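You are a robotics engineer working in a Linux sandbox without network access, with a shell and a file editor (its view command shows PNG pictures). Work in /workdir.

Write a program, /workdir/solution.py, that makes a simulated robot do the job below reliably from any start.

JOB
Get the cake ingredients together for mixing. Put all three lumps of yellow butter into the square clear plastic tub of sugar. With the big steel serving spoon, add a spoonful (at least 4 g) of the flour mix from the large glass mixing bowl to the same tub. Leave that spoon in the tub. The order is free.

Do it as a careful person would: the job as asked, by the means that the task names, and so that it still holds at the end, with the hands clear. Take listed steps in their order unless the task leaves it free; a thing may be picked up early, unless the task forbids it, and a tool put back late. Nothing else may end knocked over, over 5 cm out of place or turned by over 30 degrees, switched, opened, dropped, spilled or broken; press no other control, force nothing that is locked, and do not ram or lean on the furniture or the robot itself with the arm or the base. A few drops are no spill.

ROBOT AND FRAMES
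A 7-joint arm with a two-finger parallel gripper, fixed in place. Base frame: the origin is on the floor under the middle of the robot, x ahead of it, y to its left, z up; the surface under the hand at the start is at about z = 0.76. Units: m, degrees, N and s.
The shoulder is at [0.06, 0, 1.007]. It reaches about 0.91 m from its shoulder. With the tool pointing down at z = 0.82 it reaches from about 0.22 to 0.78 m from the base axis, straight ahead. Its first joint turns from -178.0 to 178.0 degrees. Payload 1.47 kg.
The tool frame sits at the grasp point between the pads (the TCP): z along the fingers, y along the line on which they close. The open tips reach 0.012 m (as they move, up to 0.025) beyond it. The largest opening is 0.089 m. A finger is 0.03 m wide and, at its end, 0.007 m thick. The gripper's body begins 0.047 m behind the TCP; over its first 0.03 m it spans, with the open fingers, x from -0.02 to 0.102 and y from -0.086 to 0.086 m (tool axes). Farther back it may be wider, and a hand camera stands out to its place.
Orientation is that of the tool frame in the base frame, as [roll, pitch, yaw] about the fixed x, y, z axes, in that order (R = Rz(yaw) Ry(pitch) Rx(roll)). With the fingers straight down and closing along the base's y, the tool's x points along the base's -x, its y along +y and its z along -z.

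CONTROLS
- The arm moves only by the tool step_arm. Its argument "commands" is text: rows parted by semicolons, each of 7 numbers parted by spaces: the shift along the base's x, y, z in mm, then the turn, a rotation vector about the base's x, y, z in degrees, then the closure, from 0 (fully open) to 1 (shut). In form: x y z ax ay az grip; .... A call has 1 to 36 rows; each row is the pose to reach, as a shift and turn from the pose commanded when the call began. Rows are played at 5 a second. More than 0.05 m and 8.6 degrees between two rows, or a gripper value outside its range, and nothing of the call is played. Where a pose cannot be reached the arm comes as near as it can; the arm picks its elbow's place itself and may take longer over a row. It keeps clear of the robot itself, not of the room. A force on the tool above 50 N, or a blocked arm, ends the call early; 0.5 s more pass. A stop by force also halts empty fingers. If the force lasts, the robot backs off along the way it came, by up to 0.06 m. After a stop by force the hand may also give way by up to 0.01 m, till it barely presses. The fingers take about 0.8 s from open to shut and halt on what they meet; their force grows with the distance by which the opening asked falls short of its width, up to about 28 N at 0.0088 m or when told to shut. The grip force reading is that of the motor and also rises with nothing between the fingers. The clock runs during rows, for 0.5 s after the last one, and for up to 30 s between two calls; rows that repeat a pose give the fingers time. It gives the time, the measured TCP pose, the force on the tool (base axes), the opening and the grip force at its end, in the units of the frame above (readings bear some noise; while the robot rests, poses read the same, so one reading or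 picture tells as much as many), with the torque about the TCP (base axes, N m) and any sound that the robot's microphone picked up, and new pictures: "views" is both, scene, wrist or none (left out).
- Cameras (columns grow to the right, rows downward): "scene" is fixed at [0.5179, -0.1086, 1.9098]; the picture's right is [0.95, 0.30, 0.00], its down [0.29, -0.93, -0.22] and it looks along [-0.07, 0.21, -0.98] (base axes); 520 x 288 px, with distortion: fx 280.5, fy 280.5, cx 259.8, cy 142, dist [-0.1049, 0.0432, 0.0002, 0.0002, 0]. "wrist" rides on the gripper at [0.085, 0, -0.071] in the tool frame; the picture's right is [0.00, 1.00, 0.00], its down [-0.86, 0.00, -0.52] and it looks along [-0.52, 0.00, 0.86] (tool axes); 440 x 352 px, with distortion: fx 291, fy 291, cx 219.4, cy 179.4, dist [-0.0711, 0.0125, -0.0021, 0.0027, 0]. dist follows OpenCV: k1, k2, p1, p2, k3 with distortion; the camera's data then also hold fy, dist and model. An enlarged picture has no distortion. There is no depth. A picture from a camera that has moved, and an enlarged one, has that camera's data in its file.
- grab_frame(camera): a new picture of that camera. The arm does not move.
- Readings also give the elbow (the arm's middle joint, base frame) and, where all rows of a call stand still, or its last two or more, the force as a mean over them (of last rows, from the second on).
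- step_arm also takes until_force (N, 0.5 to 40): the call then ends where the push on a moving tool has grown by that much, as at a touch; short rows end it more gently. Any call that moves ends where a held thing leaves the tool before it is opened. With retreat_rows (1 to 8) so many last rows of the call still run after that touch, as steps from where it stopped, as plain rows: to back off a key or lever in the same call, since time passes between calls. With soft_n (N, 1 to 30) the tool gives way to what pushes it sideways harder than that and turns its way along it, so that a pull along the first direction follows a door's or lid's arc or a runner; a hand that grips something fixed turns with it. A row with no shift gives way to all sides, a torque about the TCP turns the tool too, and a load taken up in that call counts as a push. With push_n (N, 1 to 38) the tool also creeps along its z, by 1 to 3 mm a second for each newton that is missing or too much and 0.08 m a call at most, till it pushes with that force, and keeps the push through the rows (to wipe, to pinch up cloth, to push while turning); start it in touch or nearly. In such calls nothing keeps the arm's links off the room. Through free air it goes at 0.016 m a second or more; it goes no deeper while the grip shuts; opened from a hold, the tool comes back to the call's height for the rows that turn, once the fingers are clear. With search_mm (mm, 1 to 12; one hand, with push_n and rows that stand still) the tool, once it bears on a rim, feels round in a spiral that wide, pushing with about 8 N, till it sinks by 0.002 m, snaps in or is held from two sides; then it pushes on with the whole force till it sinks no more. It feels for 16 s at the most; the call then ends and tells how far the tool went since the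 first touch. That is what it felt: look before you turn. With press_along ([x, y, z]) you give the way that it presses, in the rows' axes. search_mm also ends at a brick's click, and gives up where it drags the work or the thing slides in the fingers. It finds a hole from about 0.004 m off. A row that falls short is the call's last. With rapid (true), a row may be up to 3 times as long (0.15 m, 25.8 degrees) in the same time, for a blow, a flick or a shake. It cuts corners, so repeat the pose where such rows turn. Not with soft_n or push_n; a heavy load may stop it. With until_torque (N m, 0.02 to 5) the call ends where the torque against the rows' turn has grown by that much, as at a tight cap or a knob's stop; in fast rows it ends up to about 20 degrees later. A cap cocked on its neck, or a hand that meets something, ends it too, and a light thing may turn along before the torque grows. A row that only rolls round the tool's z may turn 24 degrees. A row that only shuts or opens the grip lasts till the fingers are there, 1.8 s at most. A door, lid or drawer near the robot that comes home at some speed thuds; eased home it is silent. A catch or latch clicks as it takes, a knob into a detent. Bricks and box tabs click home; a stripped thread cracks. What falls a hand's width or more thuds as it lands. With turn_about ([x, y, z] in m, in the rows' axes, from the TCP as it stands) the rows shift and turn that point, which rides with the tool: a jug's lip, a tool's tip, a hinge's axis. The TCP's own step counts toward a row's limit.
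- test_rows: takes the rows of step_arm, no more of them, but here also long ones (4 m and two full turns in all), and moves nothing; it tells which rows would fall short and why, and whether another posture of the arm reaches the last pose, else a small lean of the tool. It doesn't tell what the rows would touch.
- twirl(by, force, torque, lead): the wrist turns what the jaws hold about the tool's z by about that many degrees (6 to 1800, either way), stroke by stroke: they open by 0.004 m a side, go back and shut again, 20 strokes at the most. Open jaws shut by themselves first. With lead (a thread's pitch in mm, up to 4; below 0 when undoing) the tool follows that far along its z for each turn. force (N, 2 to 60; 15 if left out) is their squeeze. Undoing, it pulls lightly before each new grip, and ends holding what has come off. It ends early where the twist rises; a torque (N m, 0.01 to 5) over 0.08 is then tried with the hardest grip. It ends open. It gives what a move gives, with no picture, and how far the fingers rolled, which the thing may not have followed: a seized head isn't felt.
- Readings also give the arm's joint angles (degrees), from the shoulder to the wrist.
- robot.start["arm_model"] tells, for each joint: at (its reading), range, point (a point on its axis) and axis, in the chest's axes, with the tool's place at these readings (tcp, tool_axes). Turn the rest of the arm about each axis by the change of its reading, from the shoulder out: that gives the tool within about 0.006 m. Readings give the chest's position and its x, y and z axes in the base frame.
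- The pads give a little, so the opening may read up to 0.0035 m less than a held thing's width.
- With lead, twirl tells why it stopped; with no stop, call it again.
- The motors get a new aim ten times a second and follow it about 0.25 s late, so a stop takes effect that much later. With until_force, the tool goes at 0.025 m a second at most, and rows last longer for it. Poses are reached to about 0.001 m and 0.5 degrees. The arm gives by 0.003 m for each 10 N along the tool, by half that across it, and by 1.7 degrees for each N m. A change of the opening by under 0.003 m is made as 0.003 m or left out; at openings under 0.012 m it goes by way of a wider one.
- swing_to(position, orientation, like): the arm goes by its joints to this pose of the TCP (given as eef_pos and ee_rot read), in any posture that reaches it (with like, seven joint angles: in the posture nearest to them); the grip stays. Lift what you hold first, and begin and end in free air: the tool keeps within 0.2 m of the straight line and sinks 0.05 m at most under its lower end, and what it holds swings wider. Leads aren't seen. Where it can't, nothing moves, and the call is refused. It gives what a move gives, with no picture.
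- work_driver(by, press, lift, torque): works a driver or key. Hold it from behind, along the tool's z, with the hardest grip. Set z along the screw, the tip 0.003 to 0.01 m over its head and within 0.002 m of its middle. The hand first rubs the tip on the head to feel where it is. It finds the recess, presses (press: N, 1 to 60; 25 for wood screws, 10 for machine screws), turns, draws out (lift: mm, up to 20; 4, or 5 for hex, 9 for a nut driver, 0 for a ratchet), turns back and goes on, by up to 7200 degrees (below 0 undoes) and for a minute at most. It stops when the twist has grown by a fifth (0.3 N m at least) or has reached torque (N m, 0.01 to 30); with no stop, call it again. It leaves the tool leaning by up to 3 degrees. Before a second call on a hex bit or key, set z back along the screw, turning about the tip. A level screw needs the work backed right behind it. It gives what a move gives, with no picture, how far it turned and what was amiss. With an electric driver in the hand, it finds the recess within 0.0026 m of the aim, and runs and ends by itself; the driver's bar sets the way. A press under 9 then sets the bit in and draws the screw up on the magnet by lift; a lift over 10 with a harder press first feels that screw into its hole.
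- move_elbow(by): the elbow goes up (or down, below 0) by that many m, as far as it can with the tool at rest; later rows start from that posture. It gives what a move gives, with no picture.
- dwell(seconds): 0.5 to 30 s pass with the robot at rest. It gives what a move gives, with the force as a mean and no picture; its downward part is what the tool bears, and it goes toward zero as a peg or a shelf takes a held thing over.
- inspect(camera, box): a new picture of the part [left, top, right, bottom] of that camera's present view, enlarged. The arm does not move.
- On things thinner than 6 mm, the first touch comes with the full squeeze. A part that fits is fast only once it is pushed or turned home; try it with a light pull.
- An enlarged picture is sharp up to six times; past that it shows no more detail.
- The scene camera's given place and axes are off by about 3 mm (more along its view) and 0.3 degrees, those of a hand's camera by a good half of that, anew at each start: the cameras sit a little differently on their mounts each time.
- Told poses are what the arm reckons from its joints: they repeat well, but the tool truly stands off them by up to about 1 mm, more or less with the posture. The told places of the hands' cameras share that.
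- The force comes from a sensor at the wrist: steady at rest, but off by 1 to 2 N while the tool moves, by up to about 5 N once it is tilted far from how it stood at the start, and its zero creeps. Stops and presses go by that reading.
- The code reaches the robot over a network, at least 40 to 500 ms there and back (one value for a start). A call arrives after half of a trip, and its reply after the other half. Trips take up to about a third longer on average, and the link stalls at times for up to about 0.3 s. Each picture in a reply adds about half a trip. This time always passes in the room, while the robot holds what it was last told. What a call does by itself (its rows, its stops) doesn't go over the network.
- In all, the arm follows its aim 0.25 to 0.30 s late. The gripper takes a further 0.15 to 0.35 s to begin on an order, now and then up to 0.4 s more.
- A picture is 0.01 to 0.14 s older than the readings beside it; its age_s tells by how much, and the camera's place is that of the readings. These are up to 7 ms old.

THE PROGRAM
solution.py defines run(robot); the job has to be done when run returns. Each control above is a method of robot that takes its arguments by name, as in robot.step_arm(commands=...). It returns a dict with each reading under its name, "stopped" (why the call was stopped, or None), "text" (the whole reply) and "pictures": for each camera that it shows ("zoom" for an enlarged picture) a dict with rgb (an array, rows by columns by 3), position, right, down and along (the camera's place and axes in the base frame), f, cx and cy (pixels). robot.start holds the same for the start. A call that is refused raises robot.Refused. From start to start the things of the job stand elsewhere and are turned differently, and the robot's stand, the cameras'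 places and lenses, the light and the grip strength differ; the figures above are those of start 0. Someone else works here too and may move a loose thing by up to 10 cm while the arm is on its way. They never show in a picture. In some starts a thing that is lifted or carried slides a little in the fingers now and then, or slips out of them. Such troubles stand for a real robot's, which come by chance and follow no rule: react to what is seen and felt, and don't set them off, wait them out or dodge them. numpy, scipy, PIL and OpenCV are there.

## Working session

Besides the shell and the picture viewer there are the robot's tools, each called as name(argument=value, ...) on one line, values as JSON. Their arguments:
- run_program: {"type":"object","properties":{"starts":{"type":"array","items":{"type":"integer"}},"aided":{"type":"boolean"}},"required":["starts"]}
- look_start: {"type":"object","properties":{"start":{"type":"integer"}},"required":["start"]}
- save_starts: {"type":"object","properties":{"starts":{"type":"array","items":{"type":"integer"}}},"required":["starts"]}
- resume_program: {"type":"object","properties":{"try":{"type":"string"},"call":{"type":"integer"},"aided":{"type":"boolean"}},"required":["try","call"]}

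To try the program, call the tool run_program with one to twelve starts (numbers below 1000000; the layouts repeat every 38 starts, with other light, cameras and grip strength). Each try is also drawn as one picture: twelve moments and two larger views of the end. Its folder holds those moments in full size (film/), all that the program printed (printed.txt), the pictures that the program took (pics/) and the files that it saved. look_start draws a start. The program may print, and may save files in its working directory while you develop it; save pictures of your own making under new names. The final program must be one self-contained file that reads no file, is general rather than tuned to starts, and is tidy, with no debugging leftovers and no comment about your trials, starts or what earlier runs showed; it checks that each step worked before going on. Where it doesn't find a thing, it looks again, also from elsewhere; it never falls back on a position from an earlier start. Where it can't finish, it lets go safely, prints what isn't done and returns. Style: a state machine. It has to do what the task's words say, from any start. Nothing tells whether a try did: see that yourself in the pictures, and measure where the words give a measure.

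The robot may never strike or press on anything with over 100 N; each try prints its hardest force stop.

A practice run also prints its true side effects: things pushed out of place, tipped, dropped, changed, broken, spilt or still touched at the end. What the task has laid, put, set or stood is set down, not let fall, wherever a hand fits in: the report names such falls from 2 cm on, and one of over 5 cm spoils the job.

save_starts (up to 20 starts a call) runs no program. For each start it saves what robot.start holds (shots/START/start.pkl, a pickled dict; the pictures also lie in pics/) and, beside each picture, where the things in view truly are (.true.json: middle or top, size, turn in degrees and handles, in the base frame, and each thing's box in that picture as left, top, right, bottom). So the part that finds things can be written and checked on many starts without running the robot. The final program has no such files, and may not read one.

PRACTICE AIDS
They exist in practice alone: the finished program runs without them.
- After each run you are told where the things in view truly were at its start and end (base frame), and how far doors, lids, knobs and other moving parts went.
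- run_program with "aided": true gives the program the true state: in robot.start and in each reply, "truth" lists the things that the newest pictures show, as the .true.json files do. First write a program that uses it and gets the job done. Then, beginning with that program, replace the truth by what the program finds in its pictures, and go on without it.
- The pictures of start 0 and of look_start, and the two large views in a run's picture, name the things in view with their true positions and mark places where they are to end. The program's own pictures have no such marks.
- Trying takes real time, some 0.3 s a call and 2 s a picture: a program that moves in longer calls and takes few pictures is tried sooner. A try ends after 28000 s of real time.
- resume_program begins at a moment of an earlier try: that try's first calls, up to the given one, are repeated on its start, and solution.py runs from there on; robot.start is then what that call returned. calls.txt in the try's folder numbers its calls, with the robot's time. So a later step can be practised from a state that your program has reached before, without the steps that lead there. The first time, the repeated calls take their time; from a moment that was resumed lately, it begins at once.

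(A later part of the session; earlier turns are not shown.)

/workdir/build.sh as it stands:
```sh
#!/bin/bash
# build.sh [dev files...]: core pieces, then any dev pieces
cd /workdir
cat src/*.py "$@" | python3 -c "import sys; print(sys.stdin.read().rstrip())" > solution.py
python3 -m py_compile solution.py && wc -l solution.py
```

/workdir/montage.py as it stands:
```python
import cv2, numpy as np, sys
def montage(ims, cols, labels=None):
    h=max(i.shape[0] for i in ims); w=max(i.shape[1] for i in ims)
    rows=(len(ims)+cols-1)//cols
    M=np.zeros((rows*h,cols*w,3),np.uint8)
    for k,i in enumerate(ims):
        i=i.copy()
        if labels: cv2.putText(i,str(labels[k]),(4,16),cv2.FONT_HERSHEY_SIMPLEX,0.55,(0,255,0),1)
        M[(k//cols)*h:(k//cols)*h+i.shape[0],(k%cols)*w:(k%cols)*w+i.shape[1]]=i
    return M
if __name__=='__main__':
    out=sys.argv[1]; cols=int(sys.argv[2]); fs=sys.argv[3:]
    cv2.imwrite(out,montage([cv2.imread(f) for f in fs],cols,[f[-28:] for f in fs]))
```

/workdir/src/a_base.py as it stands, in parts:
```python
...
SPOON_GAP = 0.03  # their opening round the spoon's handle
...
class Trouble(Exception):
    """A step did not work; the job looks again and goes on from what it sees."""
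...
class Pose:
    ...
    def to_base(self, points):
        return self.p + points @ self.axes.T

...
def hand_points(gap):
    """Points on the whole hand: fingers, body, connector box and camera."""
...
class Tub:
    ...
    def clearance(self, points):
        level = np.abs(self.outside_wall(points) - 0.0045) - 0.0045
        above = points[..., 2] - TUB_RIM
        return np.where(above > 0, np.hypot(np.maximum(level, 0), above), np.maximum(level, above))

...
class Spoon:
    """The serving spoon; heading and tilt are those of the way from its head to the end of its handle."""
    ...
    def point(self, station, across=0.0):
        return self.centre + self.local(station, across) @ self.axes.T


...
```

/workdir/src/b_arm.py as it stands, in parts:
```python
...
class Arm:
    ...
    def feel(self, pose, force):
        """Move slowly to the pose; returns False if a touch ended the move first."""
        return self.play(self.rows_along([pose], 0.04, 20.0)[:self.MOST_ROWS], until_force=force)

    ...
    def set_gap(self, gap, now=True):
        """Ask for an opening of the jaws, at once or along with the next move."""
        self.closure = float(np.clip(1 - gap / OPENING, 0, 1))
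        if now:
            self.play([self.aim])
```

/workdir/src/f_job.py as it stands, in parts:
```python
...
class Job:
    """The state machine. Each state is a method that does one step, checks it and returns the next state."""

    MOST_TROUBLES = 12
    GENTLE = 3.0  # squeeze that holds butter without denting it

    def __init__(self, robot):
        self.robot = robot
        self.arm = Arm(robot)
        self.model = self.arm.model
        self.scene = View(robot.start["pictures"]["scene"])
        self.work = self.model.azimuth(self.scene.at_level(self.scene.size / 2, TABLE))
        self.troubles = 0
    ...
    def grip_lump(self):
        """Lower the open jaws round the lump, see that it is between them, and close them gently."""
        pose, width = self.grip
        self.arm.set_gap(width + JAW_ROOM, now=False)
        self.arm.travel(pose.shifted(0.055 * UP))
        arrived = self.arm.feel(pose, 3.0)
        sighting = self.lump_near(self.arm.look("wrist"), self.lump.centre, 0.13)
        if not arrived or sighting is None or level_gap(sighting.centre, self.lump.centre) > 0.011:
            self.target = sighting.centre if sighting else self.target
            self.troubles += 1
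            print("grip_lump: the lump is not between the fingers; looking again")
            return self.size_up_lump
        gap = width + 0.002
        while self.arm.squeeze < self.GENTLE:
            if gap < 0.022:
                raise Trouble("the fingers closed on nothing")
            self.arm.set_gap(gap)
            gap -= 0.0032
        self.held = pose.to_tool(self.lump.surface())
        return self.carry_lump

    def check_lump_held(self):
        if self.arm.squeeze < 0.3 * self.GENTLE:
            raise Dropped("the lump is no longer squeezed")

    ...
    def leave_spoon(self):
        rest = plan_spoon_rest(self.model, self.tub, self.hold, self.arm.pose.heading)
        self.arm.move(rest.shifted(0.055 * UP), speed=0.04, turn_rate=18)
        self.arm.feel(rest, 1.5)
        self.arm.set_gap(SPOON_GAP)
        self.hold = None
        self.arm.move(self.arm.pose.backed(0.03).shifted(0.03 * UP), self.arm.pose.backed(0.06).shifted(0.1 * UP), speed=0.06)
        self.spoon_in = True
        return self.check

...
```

View /workdir/runs/011_start0/film.png

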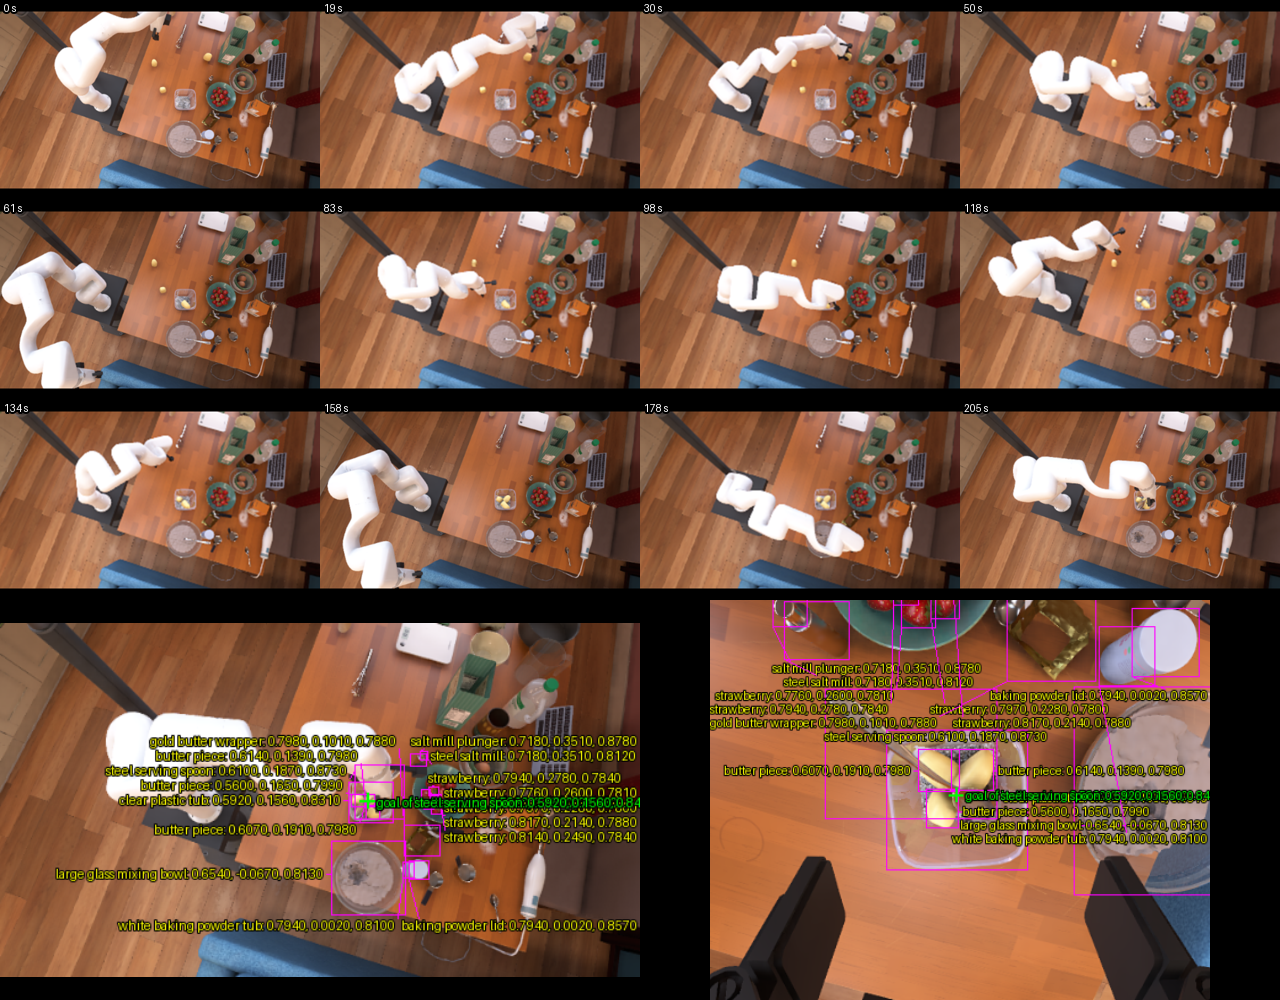

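```bash
cd /workdir && grep -v "^     T\|inspect\|grab_frame" runs/011_start0/log.txt | sed 's/rot\[[^]]*\]//; s/np.float64//g' | cut -c1-210 | sed -n '1,34p;70,200p'; grep "     T" runs/011_start0/log.txt | tail -9 | sed 's/piece[^|]*|//g'; ls runs/011_start0/pics/*.png | tail -12 | xargs -n1 basename | tr '\n' ' '
```

```text
STATE survey cpu 1.4
  1 step_arm t7.7 p[0.2635, -0.3671, 1.0999]  F[0.1, 0.3, -0.2] gap 0.0888 sq 0.1 q[-15, -25, -36, 117, -17, 75, 14] 
  2 move_elbow t8.9 p[0.2638, -0.367, 1.1001]  F[0.1, 0.2, -0.3] gap 0.0888 sq 0.0 q[-24, -23, -29, 117, -13, 74, 11] 
   -> (Tub(centre=array([0.596, 0.153, 0.902]), yaw=(16.981511821910516), score=(0.9631049126091866)), array([ 0.655, -0.072,  0.866]), array([0.675, 0.535, 0.784]), 0)
STATE size_up_lump cpu 3.4
  7 step_arm t19.3 p[0.6335, 0.4991, 1.0105]  F[-0.4, 0.0, -0.5] gap 0.0888 sq 0.0 q[38, 50, 9, 42, -8, 68, 3] 
   -> (Lump(centre=array([0.676, 0.539, 0.789]), yaw=(171.33392046251814), half=((0.0266432883571924), (0.019314681283455714), (0.028774751425767794))), (Pose(p=array([0.664, 0.54 , 0.797]), heading=(351.333920
STATE grip_lump cpu 5.5
  9 step_arm t25.0 p[0.6637, 0.5402, 0.852]  F[-0.1, 0.2, -0.1] gap 0.0628 sq 0.0 q[63, 70, -29, 50, -33, 43, 88] 
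  10 step_arm t28.1 p[0.6643, 0.5399, 0.7972]  F[-0.1, 0.3, -0.2] gap 0.0628 sq 0.1 q[62, 76, -30, 46, -33, 42, 91] 
  12 step_arm t30.0 p[0.6642, 0.54, 0.7972]  F[-0.1, 0.3, -0.1] gap 0.0408 sq 0.0 q[62, 76, -30, 46, -33, 42, 91] 
  13 step_arm t31.4 p[0.6642, 0.54, 0.7972]  F[-0.1, 0.2, -0.2] gap 0.038 sq 0.1 q[62, 76, -30, 46, -33, 42, 91] 
  14 step_arm t32.9 p[0.6642, 0.54, 0.7972]  F[0.0, 0.2, -0.3] gap 0.0348 sq 2.0 q[62, 76, -30, 46, -33, 42, 91] 
  15 step_arm t34.0 p[0.6642, 0.54, 0.7972]  F[-0.1, 0.2, -0.2] gap 0.034 sq 6.5 q[62, 76, -30, 46, -33, 42, 91] 
   -> 
STATE carry_lump cpu 5.6
  16 step_arm t35.7 p[0.664, 0.5403, 0.812]  F[-0.1, 0.3, -1.1] gap 0.034 sq 7.7 q[63, 74, -30, 47, -33, 42, 90] 
  17 step_arm t41.6 p[0.6024, 0.1493, 0.9895]  F[-0.2, 0.2, -0.9] gap 0.0332 sq 5.9 q[37, 12, -21, 101, -3, 61, 46] 
   -> Tub(centre=array([0.594, 0.158, 0.902]), yaw=(17.85196675032173), score=(0.6501088175730905))
STATE release_lump cpu 7.9
  19 step_arm t45.8 p[0.6068, 0.1514, 0.9521]  F[0.0, 0.1, -0.8] gap 0.0332 sq 5.2 q[40, 11, -22, 112, -15, 45, 56] 
  20 step_arm t49.9 p[0.6072, 0.1507, 0.8733]  F[0.1, -0.1, -0.9] gap 0.0328 sq 4.5 q[42, 18, -24, 117, -14, 33, 57] 
  22 step_arm t51.5 p[0.6072, 0.1507, 0.8736]  F[0.1, -0.2, -0.3] gap 0.0436 sq 0.1 q[42, 18, -24, 117, -14, 33, 57] 
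  23 step_arm t54.4 p[0.6068, 0.1514, 0.9903]  F[0.0, -0.1, -0.4] gap 0.0436 sq 0.1 q[43, 9, -24, 108, -14, 50, 54] 
   -> 
STATE survey cpu 9.4
  24 step_arm t59.3 p[0.2632, -0.3671, 1.1003]  F[-0.1, -0.1, -0.4] gap 0.0888 sq 0.1 q[5, -34, -48, 116, -29, 80, 24] 
  25 move_elbow t60.8 p[0.2637, -0.367, 1.1003]  F[0.0, 0.1, -0.4] gap 0.0888 sq 0.0 q[-27, -22, -27, 117, -12, 73, 10] 
   -> (Tub(centre=array([0.596, 0.153, 0.902]), yaw=(16.884684192290848), score=(0.9647682039165278)), array([ 0.655, -0.072,  0.866]), array([0.44 , 0.2  , 0.784]), 89)
STATE size_up_lump cpu 11.4
  29 step_arm t69.1 p[0.4446, 0.2023, 1.0102]  F[0.0, -0.1, -0.1] gap 0.0888 sq 0.1 q[17, -23, 10, 138, 6, 44, -4] 
   -> (Lump(centre=array([0.441, 0.209, 0.783]), yaw=(117.6157130357072), half=((0.01897747866941634), (0.021668878975474436), (0.023402389293512394))), (Pose(p=array([0.438, 0.207, 0.797]), heading=(387.615713
STATE grip_lump cpu 13.7
  31 step_arm t73.2 p[0.4374, 0.2072, 0.852]  F[0.0, -0.1, 0.0] gap 0.0616 sq 0.1 q[16, -4, 13, 148, 2, 21, 0] 
STATE release_lump cpu 23.6
  63 step_arm t143.2 p[0.5984, 0.1666, 0.9517]  F[-0.1, -0.5, -0.5] gap 0.0364 sq 7.4 q[-2, 14, 18, 104, 3, 55, -49] 
  64 step_arm t147.4 p[0.5989, 0.1673, 0.8679]  F[-0.1, -0.3, -0.5] gap 0.0364 sq 7.3 q[-1, 21, 18, 110, 2, 43, -49] 
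  66 step_arm t149.1 p[0.5989, 0.1674, 0.8681]  F[-0.2, -0.3, -0.1] gap 0.0476 sq 0.1 q[-1, 21, 18, 110, 2, 43, -49] 
  67 step_arm t152.0 p[0.5984, 0.1664, 0.9904]  F[0.1, -0.4, -0.2] gap 0.0476 sq 0.1 q[-2, 13, 18, 100, 4, 61, -48] 
   -> 
STATE survey cpu 25.1
  68 step_arm t157.1 p[0.2632, -0.3668, 1.1005]  F[0.3, -0.7, 0.0] gap 0.0888 sq 0.1 q[-45, -20, -13, 118, -5, 72, 4] 
  69 move_elbow t158.2 p[0.2635, -0.3668, 1.1004]  F[0.3, -0.6, 0.0] gap 0.0888 sq 0.1 q[-45, -20, -13, 117, -5, 72, 4] 
   -> (Tub(centre=array([0.596, 0.154, 0.902]), yaw=(16.68822900944828), score=(0.9631443481608097)), array([ 0.655, -0.072,  0.866]), array([0.325, 0.37 , 0.784]), 198)
STATE size_up_spoon cpu 26.8
  72 step_arm t164.8 p[0.6765, -0.0748, 1.0648]  F[-0.1, -0.4, 0.1] gap 0.0888 sq 0.0 q[-15, 13, 10, 92, -3, 56, 2] 
   -> (array([ 0.657, -0.068,  0.866]), Spoon(centre=array([ 0.709, -0.059,  0.833]), heading=(6.107276702928924), tilt=(33.65533740178782)))
STATE grip_spoon cpu 27.6
  74 step_arm t168.2 p[0.6803, -0.0619, 0.8958]  F[-0.1, -0.2, 0.2] gap 0.0296 sq 0.0 q[-22, 19, 16, 118, 8, 14, -21] 
  75 step_arm t171.2 p[0.7051, -0.0595, 0.8533]  F[-0.2, -0.2, -0.2] gap 0.0296 sq 0.0 q[-18, 28, 13, 113, 5, 10, -19] 
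  77 step_arm t173.0 p[0.705, -0.0596, 0.8533]  F[0.1, -0.6, 0.0] gap 0.0088 sq 28.1 q[-18, 28, 13, 113, 5, 10, -19] 
   -> SpoonHold(station=0.008, pitch=3)
STATE scoop cpu 27.7
  79 step_arm t177.6 p[0.7352, -0.056, 0.8955]  F[0.0, -0.1, -1.0] gap 0.0088 sq 28.1 q[-7, 52, 4, 50, -4, 80, -9] 
   -> 
STATE carry_spoon cpu 27.8
  81 step_arm t184.3 p[0.6368, 0.2304, 0.9631]  F[0.1, -0.6, -1.1] gap 0.0088 sq 27.6 q[10, 33, 18, 74, -10, 76, -34] 
   -> 
STATE pour cpu 27.9
  84 step_arm t189.5 p[0.6035, 0.1677, 0.97]  F[-0.1, -0.3, -0.7] gap 0.0088 sq 27.5 q[-27, 7, 34, 123, 71, 40, -109] 
   -> 
STATE leave_spoon cpu 28.0
  87 step_arm t193.2 p[0.6033, 0.1676, 0.9461]  F[-0.3, 0.4, -0.7] gap 0.0088 sq 27.9 q[-24, 9, 34, 123, 60, 35, -99] 
  88 step_arm t195.6 p[0.6035, 0.168, 0.9147]  F[-0.3, 0.0, -0.7] gap 0.0088 sq 27.2 q[-23, 13, 34, 123, 62, 32, -104] stopped in row 6: the force on the tool changed by as much as was asked; the commanded pose
  89 step_arm t197.1 p[0.6034, 0.168, 0.9147]  F[-0.3, -0.4, -0.4] gap 0.0304 sq 0.0 q[-23, 13, 34, 123, 62, 32, -104] 
  90 step_arm t201.0 p[0.583, 0.1299, 1.0574]  F[-0.2, -0.3, -0.2] gap 0.0304 sq 0.0 q[-28, -5, 28, 119, 54, 54, -90] 
   -> 
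STATE check cpu 29.0
  91 step_arm t204.4 p[0.5967, 0.1534, 1.1006]  F[-0.1, -0.4, -0.1] gap 0.0888 sq 0.1 q[-30, 0, 46, 102, 0, 58, 0] 
   -> 
     T  tub [0.593, 0.16, 0.831] y107.0 t0 |   spoon [0.702, -0.06, 0.833] y-173.0 t33
     T  tub [0.593, 0.16, 0.831] y107.0 t0 |   spoon [0.702, -0.06, 0.833] y-174.0 t33
     T  tub [0.593, 0.16, 0.831] y107.0 t0 |   spoon [0.722, -0.058, 0.879] y-174.0 t4
     T  tub [0.593, 0.16, 0.831] y107.0 t0 |   spoon [0.631, 0.22, 0.945] y-118.0 t7
     T  tub [0.593, 0.16, 0.831] y107.0 t0 |   spoon [0.631, 0.22, 0.945] y-118.0 t7
     T  tub [0.593, 0.16, 0.831] y107.0 t0 |   spoon [0.607, 0.174, 0.95] y-119.0 t61
     T  tub [0.593, 0.16, 0.831] y107.0 t0 |   spoon [0.607, 0.174, 0.95] y-119.0 t61
     T  tub [0.592, 0.156, 0.831] y110.0 t0 |   spoon [0.61, 0.187, 0.873] y-117.0 t43
     T  tub [0.592, 0.156, 0.831] y110.0 t0 |   spoon [0.61, 0.187, 0.873] y-117.0 t43
089_scene.png 090_zoom.png 092_wrist.png 096_wrist.png 098_wrist.png 101_wrist.png 103_wrist.png 104_zoom.png 107_wrist.png 108_zoom.png 115_wrist.png 116_zoom.png 
```

```bash
cd /workdir && cd runs/011_start0/pics && python3 /workdir/montage.py /workdir/tmp/a.png 4 092_wrist.png 096_wrist.png 098_wrist.png 101_wrist.png 103_wrist.png 104_zoom.png 107_wrist.png 108_zoom.png 115_wrist.png 116_zoom.png $(ls *wrist.png | sed -n '2p;4p') && ls *wrist.png | head -5; grep -n "sq [3-9]\.\|sq 1[0-9]\." ../log.txt | sed 's/.*gap/gap/; s/q\[.*//' | tr '\n' ' '
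```

```text
000_wrist.png
010_wrist.png
014_wrist.png
024_wrist.png
028_wrist.png
gap 0.034 sq 6.5  gap 0.034 sq 7.7  gap 0.0332 sq 5.9  gap 0.0332 sq 5.2  gap 0.0328 sq 4.5  gap 0.0336 sq 6.9  gap 0.0336 sq 7.2  gap 0.0336 sq 7.3  gap 0.0336 sq 6.6  gap 0.0336 sq 6.8  gap 0.0364 sq 9.6  gap 0.0364 sq 9.6  gap 0.0364 sq 7.1  gap 0.0364 sq 7.4  gap 0.0364 sq 7.3  
```

View /workdir/tmp/a.png

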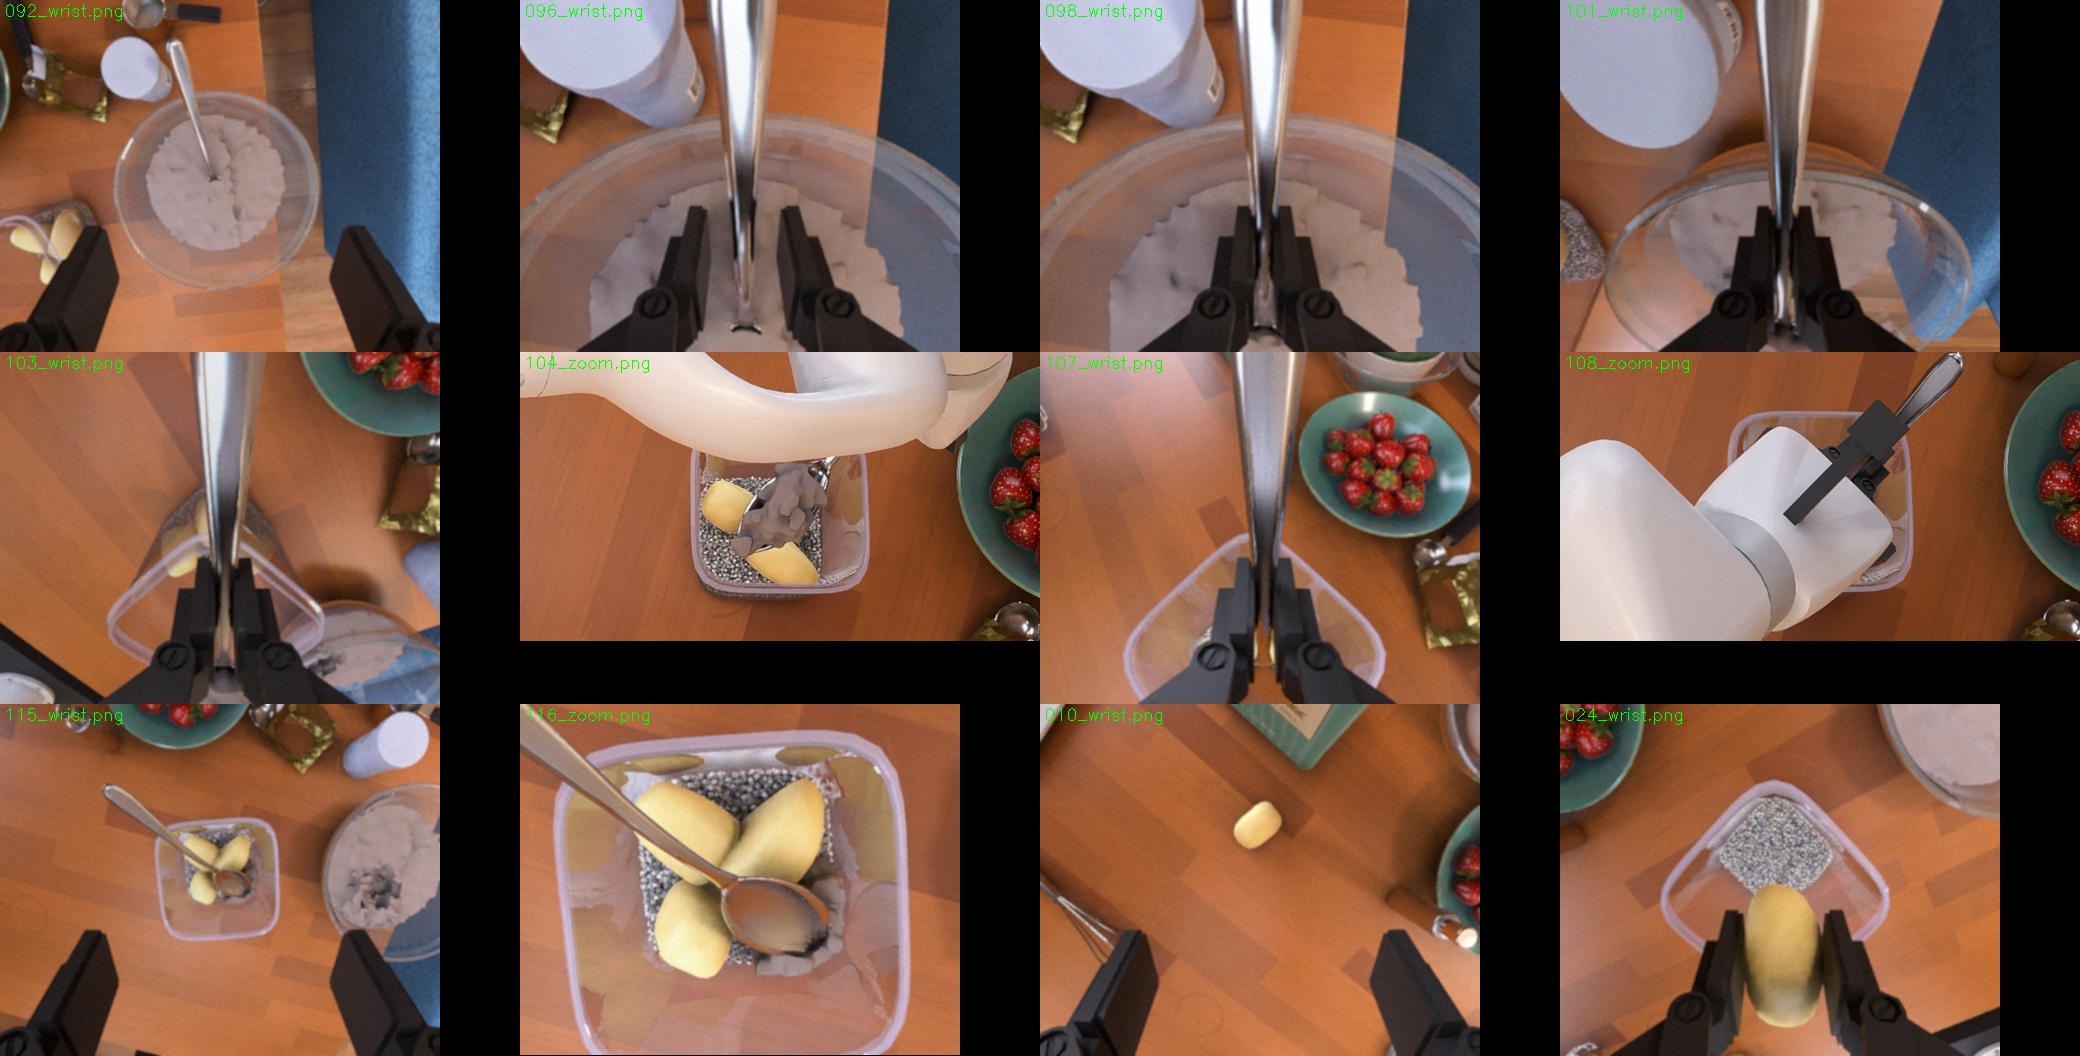

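```bash
cd /workdir && python3 - <<'E'
p='/workdir/src/f_job.py'; s=open(p).read()
s=s.replace('''        gap = width + 0.002
        while self.arm.squeeze < self.GENTLE:
            if gap < 0.022:
                raise Trouble("the fingers closed on nothing")
            self.arm.set_gap(gap)
            gap -= 0.0032
''','''        self.arm.close_gently(width, self.GENTLE)
''').replace("GENTLE = 3.0 ","GENTLE = 4.8 ").replace("0.3 * self.GENTLE","0.15 * self.GENTLE")
s=s.replace('''        self.arm.feel(rest, 1.5)
''','''        self.arm.feel(rest, 1.5)
        self.arm.feel(plan_spoon_lean(self.tub, self.hold, self.arm.pose), 1.5)
''')
open(p,'w').write(s)
p='/workdir/src/b_arm.py'; s=open(p).read()
s=s.rstrip('\n')+'''

    def close_gently(self, width, squeeze):
        """Close on a soft thing of about this width until the jaws hold it with about this force."""
        stiffness, least_step = 1700.0, 0.0032
        gap = width + least_step
        while self.squeeze < 1.0:
            gap -= least_step
            if gap < 0.02:
                raise Trouble("the fingers closed on nothing")
            self.set_gap(gap)
        for _ in range(2):
            if abs(self.squeeze - squeeze) > 1.0:
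                gap -= (squeeze - self.squeeze) / stiffness
                self.set_gap(gap + 2 * least_step)
                self.set_gap(gap)


'''
open(p,'w').write(s)
p='/workdir/src/e_plan.py'; s=open(p).read()
s+='''def plan_spoon_lean(tub, hold, pose):
    """From a pose with the spoon's tip down, the one that leans it as far toward the rim as the hand allows."""
    hand, outline, spoon = hand_points(SPOON_GAP), hold.outline()[:, :], hold.spoon(pose)
    for tilt in np.arange(spoon.tilt, 30, -1.0):
        lower = hold.pose(Spoon.TIP, spoon.point(Spoon.TIP), spoon.heading, tilt)
        upper = lower.to_base(outline[outline[:, 0] > -0.03])
        if tub.clearance(lower.to_base(hand)).min() < 0.003 or tub.clearance(upper).min() < 0.003:
            break
        pose = lower
    return pose


'''.replace("[:, :]","")
open(p,'w').write(s)
E
./build.sh devsrc/shim.py
```

```text
1205 solution.py
```

run_program(starts=[1,2,3,4,5,6,7,8,9,10], aided=true)

```text
start 1: the program ran to its end; ended at 214 s after 99 calls; force stops 0; side effects: none; picture: runs/012_start1/film.png
truly, at the start (base frame, m): butter piece middle [0.582, 0.056, 0.784], turned 80.0 degrees; clear plastic tub middle [0.564, 0.229, 0.831], turned 91.0 degrees; butter piece middle [0.426, 0.171, 0.789], turned 54.0 degrees; butter piece middle [0.507, 0.385, 0.782], turned 13.0 degrees; steel serving spoon middle [0.702, -0.11, 0.833], turned -173.0 degrees; large glass mixing bowl middle [0.654, -0.117, 0.813], turned -90.0 degrees
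truly, at the end (base frame, m): butter piece middle [0.536, 0.253, 0.8], turned 38.0 degrees; clear plastic tub middle [0.561, 0.232, 0.831], turned 92.0 degrees; butter piece middle [0.572, 0.21, 0.795], turned 148.0 degrees; butter piece middle [0.583, 0.254, 0.799], turned 52.0 degrees; steel serving spoon middle [0.591, 0.2, 0.883], turned 136.0 degrees; large glass mixing bowl middle [0.654, -0.117, 0.813], turned -90.0 degrees; salt mill plunger middle [0.718, 0.3, 0.878], slid to -0.0 (shut 0.0, open 0.016); steel salt mill middle [0.718, 0.3, 0.812], turned -90.0 degrees; strawberry middle [0.776, 0.21, 0.781], turned 8.0 degrees; strawberry middle [0.78, 0.254, 0.781], turned 33.0 degrees; strawberry middle [0.807, 0.251, 0.797], turned -40.0 degrees; strawberry middle [0.794, 0.228, 0.784], turned 71.0 degrees; strawberry middle [0.797, 0.178, 0.78], turned -134.0 degrees; strawberry middle [0.827, 0.225, 0.804], turned 44.0 degrees; strawberry middle [0.814, 0.199, 0.784], turned -62.0 degrees; strawberry middle [0.806, 0.278, 0.78], turned -70.0 degrees
truly, parts that move: salt mill plunger slides from 0 (shut) to 16 (open) mm: -0 at the start, -0 to -0 on the way, -0 at the end

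start 2: the program ran to its end; ended at 263 s after 126 calls; force stops 0; side effects: none; picture: runs/012_start2/film.png
truly, at the start (base frame, m): butter piece middle [0.562, 0.408, 0.784], turned 121.0 degrees; clear plastic tub middle [0.496, 0.191, 0.831], turned 58.0 degrees; butter piece middle [0.316, 0.279, 0.789], turned -64.0 degrees; butter piece middle [0.655, 0.262, 0.782], turned -24.0 degrees; steel serving spoon middle [0.702, -0.11, 0.833], turned -173.0 degrees; large glass mixing bowl middle [0.654, -0.117, 0.813], turned -90.0 degrees
truly, at the end (base frame, m): butter piece middle [0.515, 0.164, 0.813], turned -132.0 degrees; clear plastic tub middle [0.495, 0.187, 0.831], turned 57.0 degrees; butter piece middle [0.503, 0.21, 0.797], turned -74.0 degrees; butter piece middle [0.473, 0.177, 0.794], turned -68.0 degrees; steel serving spoon middle [0.482, 0.228, 0.885], turned -80.0 degrees; large glass mixing bowl middle [0.654, -0.117, 0.813], turned -90.0 degrees; salt mill plunger middle [0.718, 0.3, 0.878], slid to -0.0 (shut 0.0, open 0.016); steel salt mill middle [0.718, 0.3, 0.812], turned -90.0 degrees; strawberry middle [0.776, 0.21, 0.781], turned 8.0 degrees; strawberry middle [0.78, 0.254, 0.781], turned 33.0 degrees; strawberry middle [0.794, 0.228, 0.784], turned 71.0 degrees; strawberry middle [0.807, 0.251, 0.797], turned -40.0 degrees; strawberry middle [0.797, 0.178, 0.78], turned -134.0 degrees; strawberry middle [0.814, 0.199, 0.784], turned -62.0 degrees
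truly, parts that move: salt mill plunger slides from 0 (shut) to 16 (open) mm: -0 at the start, -0 to -0 on the way, -0 at the end
carry_lump: the lump is no longer squeezed
carry_lump: the lump is no longer squeezed

start 3: the program ran to its end; ended at 425 s after 160 calls; force stops 0; side effects: none; picture: runs/012_start3/film.png
truly, at the start (base frame, m): butter piece middle [0.565, 0.407, 0.784], turned 69.0 degrees; clear plastic tub middle [0.555, 0.093, 0.831], turned 40.0 degrees; butter piece middle [0.49, 0.414, 0.789], turned 73.0 degrees; butter piece middle [0.621, 0.222, 0.782], turned -11.0 degrees; steel serving spoon middle [0.702, -0.11, 0.833], turned -173.0 degrees; large glass mixing bowl middle [0.654, -0.117, 0.813], turned -90.0 degrees
truly, at the end (base frame, m): butter piece middle [0.566, 0.41, 0.784], turned 69.0 degrees; clear plastic tub middle [0.555, 0.093, 0.831], turned 40.0 degrees; butter piece middle [0.574, 0.093, 0.806], turned 86.0 degrees; butter piece middle [0.621, 0.222, 0.782], turned -11.0 degrees; steel serving spoon middle [0.702, -0.11, 0.833], turned -173.0 degrees; large glass mixing bowl middle [0.654, -0.117, 0.813], turned -90.0 degrees; steel salt mill middle [0.718, 0.3, 0.812], turned -90.0 degrees; salt mill plunger middle [0.718, 0.3, 0.878], slid to -0.0 (shut 0.0, open 0.016); small steel whisk middle [0.45, 0.6, 0.783], turned -90.0 degrees; strawberry middle [0.78, 0.254, 0.781], turned 33.0 degrees; strawberry middle [0.806, 0.278, 0.78], turned -70.0 degrees; green flour bag middle [0.8, 0.554, 0.872]; strawberry middle [0.807, 0.251, 0.797], turned -40.0 degrees; strawberry middle [0.776, 0.21, 0.781], turned 8.0 degrees; strawberry middle [0.794, 0.228, 0.784], turned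 71.0 degrees; strawberry middle [0.829, 0.262, 0.782], turned -38.0 degrees
truly, parts that move: salt mill plunger slides from 0 (shut) to 16 (open) mm: -0 at the start, -0 to -0 on the way, -0 at the end; kitchen scale tare button slides from 0 (shut) to 2 (open) mm: -0 at the start, -0 to -0 on the way, -0 at the end
grip_lump: the lump is not between the fingers; looking again
grip_lump: the lump is not between the fingers; looking again
grip_lump: the lump is not between the fingers; looking again
grip_lump: the lump is not between the fingers; looking again
grip_lump: the lump is not between the fingers; looking again
grip_lump: the lump is not between the fingers; looking again
grip_lump: the lump is not between the fingers; looking again
grip_lump: the lump is not between the fingers; looking again
grip_lump: the lump is not between the fingers; looking again
grip_lump: the lump is not between the fingers; looking again
grip_lump: the lump is not between the fingers; looking again
grip_lump: the lump is not between the fingers; looking again
grip_lump: the lump is not between the fingers; looking again
grip_lump: the lump is not between the fingers; looking again
grip_lump: the lump is not between the fingers; looking again
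grip_lump: the lump is not between the fingers; looking again
grip_lump: the lump is not between the fingers; looking again
grip_lump: the lump is not between the fingers; looking again
grip_lump: the lump is not between the fingers; looking again
grip_lump: the lump is not between the fingers; looking again
grip_lump: the lump is not between the fingers; looking again
grip_lump: the lump is not between the fingers; looking again
grip_lump: the lump is not between the fingers; looking again
grip_lump: the lump is not between the fingers; looking again
carry_lump: the lump is no longer squeezed

start 4: the program ran to its end; ended at 179 s after 90 calls; force stops 0; side effects: none; picture: runs/012_start4/film.png
truly, at the start (base frame, m): butter piece middle [0.583, 0.294, 0.784], turned 139.0 degrees; clear plastic tub middle [0.472, 0.168, 0.831], turned 78.0 degrees; butter piece middle [0.505, 0.64, 0.789], turned 1.0 degrees; butter piece middle [0.629, 0.406, 0.782], turned -102.0 degrees; steel serving spoon middle [0.702, -0.06, 0.833], turned -173.0 degrees; large glass mixing bowl middle [0.654, -0.067, 0.813], turned -90.0 degrees
truly, at the end (base frame, m): butter piece middle [0.441, 0.153, 0.802], turned 120.0 degrees; clear plastic tub middle [0.466, 0.178, 0.831], turned 79.0 degrees; butter piece middle [0.497, 0.192, 0.798], turned 17.0 degrees; butter piece middle [0.439, 0.191, 0.802], turned 169.0 degrees; steel serving spoon middle [0.487, 0.143, 0.878], turned 121.0 degrees; large glass mixing bowl middle [0.654, -0.067, 0.813], turned -90.0 degrees; salt mill plunger middle [0.718, 0.351, 0.878], slid to -0.0 (shut 0.0, open 0.016); steel salt mill middle [0.718, 0.351, 0.812], turned -90.0 degrees; baking powder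 lid middle [0.794, 0.002, 0.857], turned -105.0 degrees; strawberry middle [0.776, 0.26, 0.781], turned 8.0 degrees
truly, parts that move: kitchen scale tare button slides from 0 (shut) to 2 (open) mm: -0 at the start, -0 to -0 on the way, -0 at the end; salt mill plunger slides from 0 (shut) to 16 (open) mm: -0 at the start, -0 to -0 on the way, -0 at the end

start 5: the program ran to its end; ended at 221 s after 107 calls; force stops 0; side effects: none; picture: runs/012_start5/film.png
truly, at the start (base frame, m): butter piece middle [0.671, 0.375, 0.784], turned -32.0 degrees; clear plastic tub middle [0.531, 0.201, 0.831], turned -45.0 degrees; butter piece middle [0.729, 0.296, 0.789], turned -2.0 degrees; butter piece middle [0.585, 0.582, 0.782], turned 121.0 degrees; steel serving spoon middle [0.752, -0.01, 0.833], turned -173.0 degrees; large glass mixing bowl middle [0.704, -0.017, 0.813], turned -90.0 degrees
truly, at the end (base frame, m): butter piece middle [0.671, 0.375, 0.784], turned -32.0 degrees; clear plastic tub middle [0.531, 0.201, 0.831], turned -45.0 degrees; butter piece middle [0.529, 0.197, 0.806], turned -74.0 degrees; butter piece middle [0.59, 0.592, 0.782], turned 132.0 degrees; steel serving spoon middle [0.752, -0.01, 0.833], turned -173.0 degrees; large glass mixing bowl middle [0.704, -0.017, 0.813], turned -90.0 degrees; salt mill plunger middle [0.768, 0.4, 0.878], slid to -0.0 (shut 0.0, open 0.016); small steel whisk middle [0.5, 0.7, 0.783], turned -90.0 degrees; green flour bag middle [0.85, 0.654, 0.872]; steel salt mill middle [0.768, 0.4, 0.812], turned -90.0 degrees; strawberry middle [0.83, 0.354, 0.781], turned 33.0 degrees; strawberry middle [0.856, 0.378, 0.78], turned -70.0 degrees; strawberry middle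 [0.857, 0.351, 0.797], turned -40.0 degrees
truly, parts that move: salt mill plunger slides from 0 (shut) to 16 (open) mm: -0 at the start, -0 to -0 on the way, -0 at the end
carry_lump: the held thing slipped out of the fingers
carry_lump: the lump is no longer squeezed
carry_lump: the lump is no longer squeezed
carry_lump: the held thing slipped out of the fingers
size_up_lump: no way was found to grip the lump
recover: the arm did not reach its pose (it fell short)
recover: the arm did not reach its pose (it fell short)
recover: the arm did not reach its pose (it fell short)
recover: the arm did not reach its pose (it fell short)
recover: the arm did not reach its pose (it fell short)
recover: the arm did not reach its pose (it fell short)
recover: the arm did not reach its pose (it fell short)

start 6: the program ran to its end; ended at 300 s after 145 calls; force stops 0; side effects: none; picture: runs/012_start6/film.png
truly, at the start (base frame, m): butter piece middle [0.275, 0.17, 0.784], turned 104.0 degrees; clear plastic tub middle [0.532, -0.023, 0.831], turned 73.0 degrees; butter piece middle [0.641, 0.014, 0.789], turned -4.0 degrees; butter piece middle [0.763, 0.285, 0.782], turned -143.0 degrees; steel serving spoon middle [0.702, -0.26, 0.833], turned -173.0 degrees; large glass mixing bowl middle [0.654, -0.267, 0.813], turned -90.0 degrees
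truly, at the end (base frame, m): butter piece middle [0.543, -0.047, 0.802], turned 52.0 degrees; clear plastic tub middle [0.532, -0.023, 0.831], turned 73.0 degrees; butter piece middle [0.517, -0.017, 0.792], turned -69.0 degrees; butter piece middle [0.562, -0.004, 0.794], turned 148.0 degrees; steel serving spoon middle [0.553, -0.05, 0.874], turned 118.0 degrees; large glass mixing bowl middle [0.654, -0.267, 0.813], turned -90.0 degrees; salt mill plunger middle [0.718, 0.151, 0.878], slid to -0.0 (shut 0.0, open 0.016); steel salt mill middle [0.718, 0.151, 0.812], turned -90.0 degrees; baking powder lid middle [0.794, -0.198, 0.857], turned -105.0 degrees; strawberry middle [0.776, 0.06, 0.781], turned 8.0 degrees; strawberry middle [0.797, 0.028, 0.78], turned -134.0 degrees; strawberry middle [0.794, 0.078, 0.784], turned 71.0 degrees; strawberry middle [0.78, 0.104, 0.781], turned 33.0 degrees; strawberry middle [0.817, 0.014, 0.788], turned -168.0 degrees; strawberry middle [0.806, 0.101, 0.797], turned -40.0 degrees; strawberry middle [0.814, 0.049, 0.784], turned -62.0 degrees
truly, parts that move: salt mill plunger slides from 0 (shut) to 16 (open) mm: -0 at the start, -0 to -0 on the way, -0 at the end
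grip_lump: the lump is not between the fingers; looking again
grip_lump: the lump is not between the fingers; looking again
carry_lump: the held thing slipped out of the fingers
carry_lump: the held thing slipped out of the fingers

start 7: the program ran to its end; ended at 234 s after 115 calls; force stops 0; side effects: none; picture: runs/012_start7/film.png
truly, at the start (base frame, m): butter piece middle [0.362, 0.347, 0.784], turned -140.0 degrees; clear plastic tub middle [0.505, 0.09, 0.831], turned 122.0 degrees; butter piece middle [0.672, 0.167, 0.789], turned 75.0 degrees; butter piece middle [0.51, 0.286, 0.782], turned 70.0 degrees; steel serving spoon middle [0.702, -0.11, 0.833], turned -173.0 degrees; large glass mixing bowl middle [0.654, -0.117, 0.813], turned -90.0 degrees; small steel whisk middle [0.45, 0.6, 0.783], turned -90.0 degrees
truly, at the end (base frame, m): butter piece middle [0.526, 0.083, 0.801], turned -173.0 degrees; clear plastic tub middle [0.502, 0.077, 0.831], turned 120.0 degrees; butter piece middle [0.479, 0.075, 0.802], turned 85.0 degrees; butter piece middle [0.492, 0.109, 0.801], turned -132.0 degrees; steel serving spoon middle [0.514, 0.11, 0.87], turned -98.0 degrees; large glass mixing bowl middle [0.654, -0.117, 0.813], turned -90.0 degrees; salt mill plunger middle [0.718, 0.301, 0.878], slid to -0.0 (shut 0.0, open 0.016); baking powder lid middle [0.794, -0.048, 0.857], turned -105.0 degrees; steel salt mill middle [0.718, 0.301, 0.812], turned -90.0 degrees; white baking powder tub middle [0.794, -0.048, 0.81], turned -105.0 degrees; strawberry middle [0.776, 0.21, 0.781], turned 8.0 degrees; gold butter wrapper middle [0.798, 0.051, 0.788], turned -112.0 degrees; strawberry middle [0.797, 0.178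, 0.78], turned -134.0 degrees; strawberry middle [0.817, 0.164, 0.788], turned -168.0 degrees
truly, parts that move: salt mill plunger slides from 0 (shut) to 16 (open) mm: -0 at the start, -0 to -0 on the way, -0 at the end
carry_lump: the lump is no longer squeezed

start 8: the program ran to its end; ended at 343 s after 177 calls; force stops 0; side effects: butter broken; picture: runs/012_start8/film.png
truly, at the start (base frame, m): butter piece middle [0.292, 0.365, 0.784], turned 159.0 degrees; clear plastic tub middle [0.454, 0.218, 0.831], turned 80.0 degrees; butter piece middle [0.56, 0.374, 0.789], turned 45.0 degrees; butter piece middle [0.661, 0.197, 0.782], turned -45.0 degrees; steel serving spoon middle [0.702, -0.06, 0.833], turned -173.0 degrees; large glass mixing bowl middle [0.654, -0.067, 0.813], turned -90.0 degrees
truly, at the end (base frame, m): butter piece middle [0.442, 0.252, 0.792], turned -103.0 degrees; clear plastic tub middle [0.45, 0.223, 0.831], turned 84.0 degrees; butter piece middle [0.453, 0.204, 0.792], turned 112.0 degrees; butter piece middle [0.449, 0.222, 0.817], turned 86.0 degrees; steel serving spoon middle [0.482, 0.203, 0.881], turned 137.0 degrees; large glass mixing bowl middle [0.654, -0.067, 0.813], turned -90.0 degrees; salt mill plunger middle [0.718, 0.351, 0.878], slid to -0.0 (shut 0.0, open 0.016); steel salt mill middle [0.718, 0.351, 0.812], turned -90.0 degrees
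truly, parts that move: salt mill plunger slides from 0 (shut) to 16 (open) mm: -0 at the start, -0 to -0 on the way, -0 at the end
carry_lump: the lump is no longer squeezed
carry_lump: the lump is no longer squeezed
carry_lump: the held thing slipped out of the fingers
carry_lump: the held thing slipped out of the fingers
grip_lump: the held thing slipped out of the fingers

start 9: the program ran to its end; ended at 159 s after 84 calls; force stops 0; side effects: none; picture: runs/012_start9/film.png
truly, at the start (base frame, m): butter piece middle [0.444, 0.213, 0.784], turned -1.0 degrees; clear plastic tub middle [0.468, 0.009, 0.831], turned 27.0 degrees; butter piece middle [0.328, 0.234, 0.789], turned -58.0 degrees; butter piece middle [0.595, 0.233, 0.782], turned -125.0 degrees; steel serving spoon middle [0.702, -0.26, 0.833], turned -173.0 degrees; large glass mixing bowl middle [0.654, -0.267, 0.813], turned -90.0 degrees
truly, at the end (base frame, m): butter piece middle [0.499, -0.004, 0.796], turned 76.0 degrees; clear plastic tub middle [0.468, 0.009, 0.831], turned 27.0 degrees; butter piece middle [0.45, 0.015, 0.804], turned -108.0 degrees; butter piece middle [0.455, -0.024, 0.803], turned -83.0 degrees; steel serving spoon middle [0.702, -0.26, 0.833], turned -173.0 degrees; large glass mixing bowl middle [0.654, -0.267, 0.813], turned -90.0 degrees; kitchen scale tare button middle [0.559, 0.615, 0.779], slid to -0.0 (shut 0.0, open 0.002); small steel whisk middle [0.45, 0.45, 0.783], turned -90.0 degrees; kitchen scale middle [0.645, 0.67, 0.769], turned -90.0 degrees; green flour bag middle [0.8, 0.404, 0.872]
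truly, parts that move: salt mill plunger slides from 0 (shut) to 16 (open) mm: -0 at the start, -0 to -0 on the way, -0 at the end; dial turns from 0 (shut) to 355 (open) degrees: 0 at the start, 0 to 0 on the way, 0 at the end; kitchen scale tare button slides from 0 (shut) to 2 (open) mm: -0 at the start, -0 to -0 on the way, -0 at the end
size_up_spoon: the spoon is not in the bowl
recover: the arm did not reach its pose (it fell short)
recover: the arm did not reach its pose (it fell short)
recover: the arm did not reach its pose (it fell short)
recover: the arm did not reach its pose (it fell short)
recover: the arm did not reach its pose (it fell short)
recover: the arm did not reach its pose (it fell short)
recover: the arm did not reach its pose (it fell short)
recover: the arm did not reach its pose (it fell short)
recover: the arm did not reach its pose (it fell short)
recover: the arm did not reach its pose (it fell short)
recover: the arm did not reach its pose (it fell short)

start 10: the program ran to its end; ended at 89 s after 45 calls; force stops 0; side effects: none; picture: runs/012_start10/film.png
truly, at the start (base frame, m): butter piece middle [0.529, 0.471, 0.784], turned 84.0 degrees; clear plastic tub middle [0.492, 0.192, 0.831], turned -125.0 degrees; butter piece middle [0.691, 0.305, 0.789], turned 103.0 degrees; butter piece middle [0.712, 0.499, 0.782], turned -33.0 degrees; steel serving spoon middle [0.752, -0.01, 0.833], turned -173.0 degrees; large glass mixing bowl middle [0.704, -0.017, 0.813], turned -90.0 degrees
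truly, at the end (base frame, m): butter piece middle [0.499, 0.186, 0.802], turned 13.0 degrees; clear plastic tub middle [0.492, 0.192, 0.831], turned -125.0 degrees; butter piece middle [0.691, 0.305, 0.789], turned 103.0 degrees; butter piece middle [0.758, 0.524, 0.782], turned -28.0 degrees; steel serving spoon middle [0.752, -0.01, 0.833], turned -173.0 degrees; large glass mixing bowl middle [0.704, -0.017, 0.813], turned -90.0 degrees; salt mill plunger middle [0.768, 0.4, 0.878], slid to -0.0 (shut 0.0, open 0.016); steel salt mill middle [0.768, 0.4, 0.812], turned -90.0 degrees; green flour bag middle [0.85, 0.654, 0.872]; strawberry middle [0.857, 0.351, 0.797], turned -40.0 degrees; strawberry middle [0.83, 0.354, 0.781], turned 33.0 degrees; strawberry middle [0.856, 0.378, 0.78], turned -70.0 degrees; strawberry middle [0.844, 0.328, 0.784], turned 71.0 degrees; strawberry middle [0.826, 0.31, 0.781], turned 8.0 degrees; strawberry middle [0.891, 0.355, 0.805], turned 156.0 degrees; strawberry middle [0.877, 0.325, 0.804], turned 44.0 degrees
truly, parts that move: salt mill plunger slides from 0 (shut) to 16 (open) mm: -0 at the start, -0 to -0 on the way, -0 at the end
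grip_lump: the lump is not between the fingers; looking again
size_up_lump: no way was found to grip the lump
recover: the arm did not reach its pose (it fell short)
recover: the arm did not reach its pose (it fell short)
recover: the arm did not reach its pose (it fell short)
recover: the arm did not reach its pose (it fell short)
recover: the arm did not reach its pose (it fell short)
recover: the arm did not reach its pose (it fell short)
recover: the arm did not reach its pose (it fell short)
recover: the arm did not reach its pose (it fell short)
recover: the arm did not reach its pose (it fell short)
recover: the arm did not reach its pose (it fell short)
```

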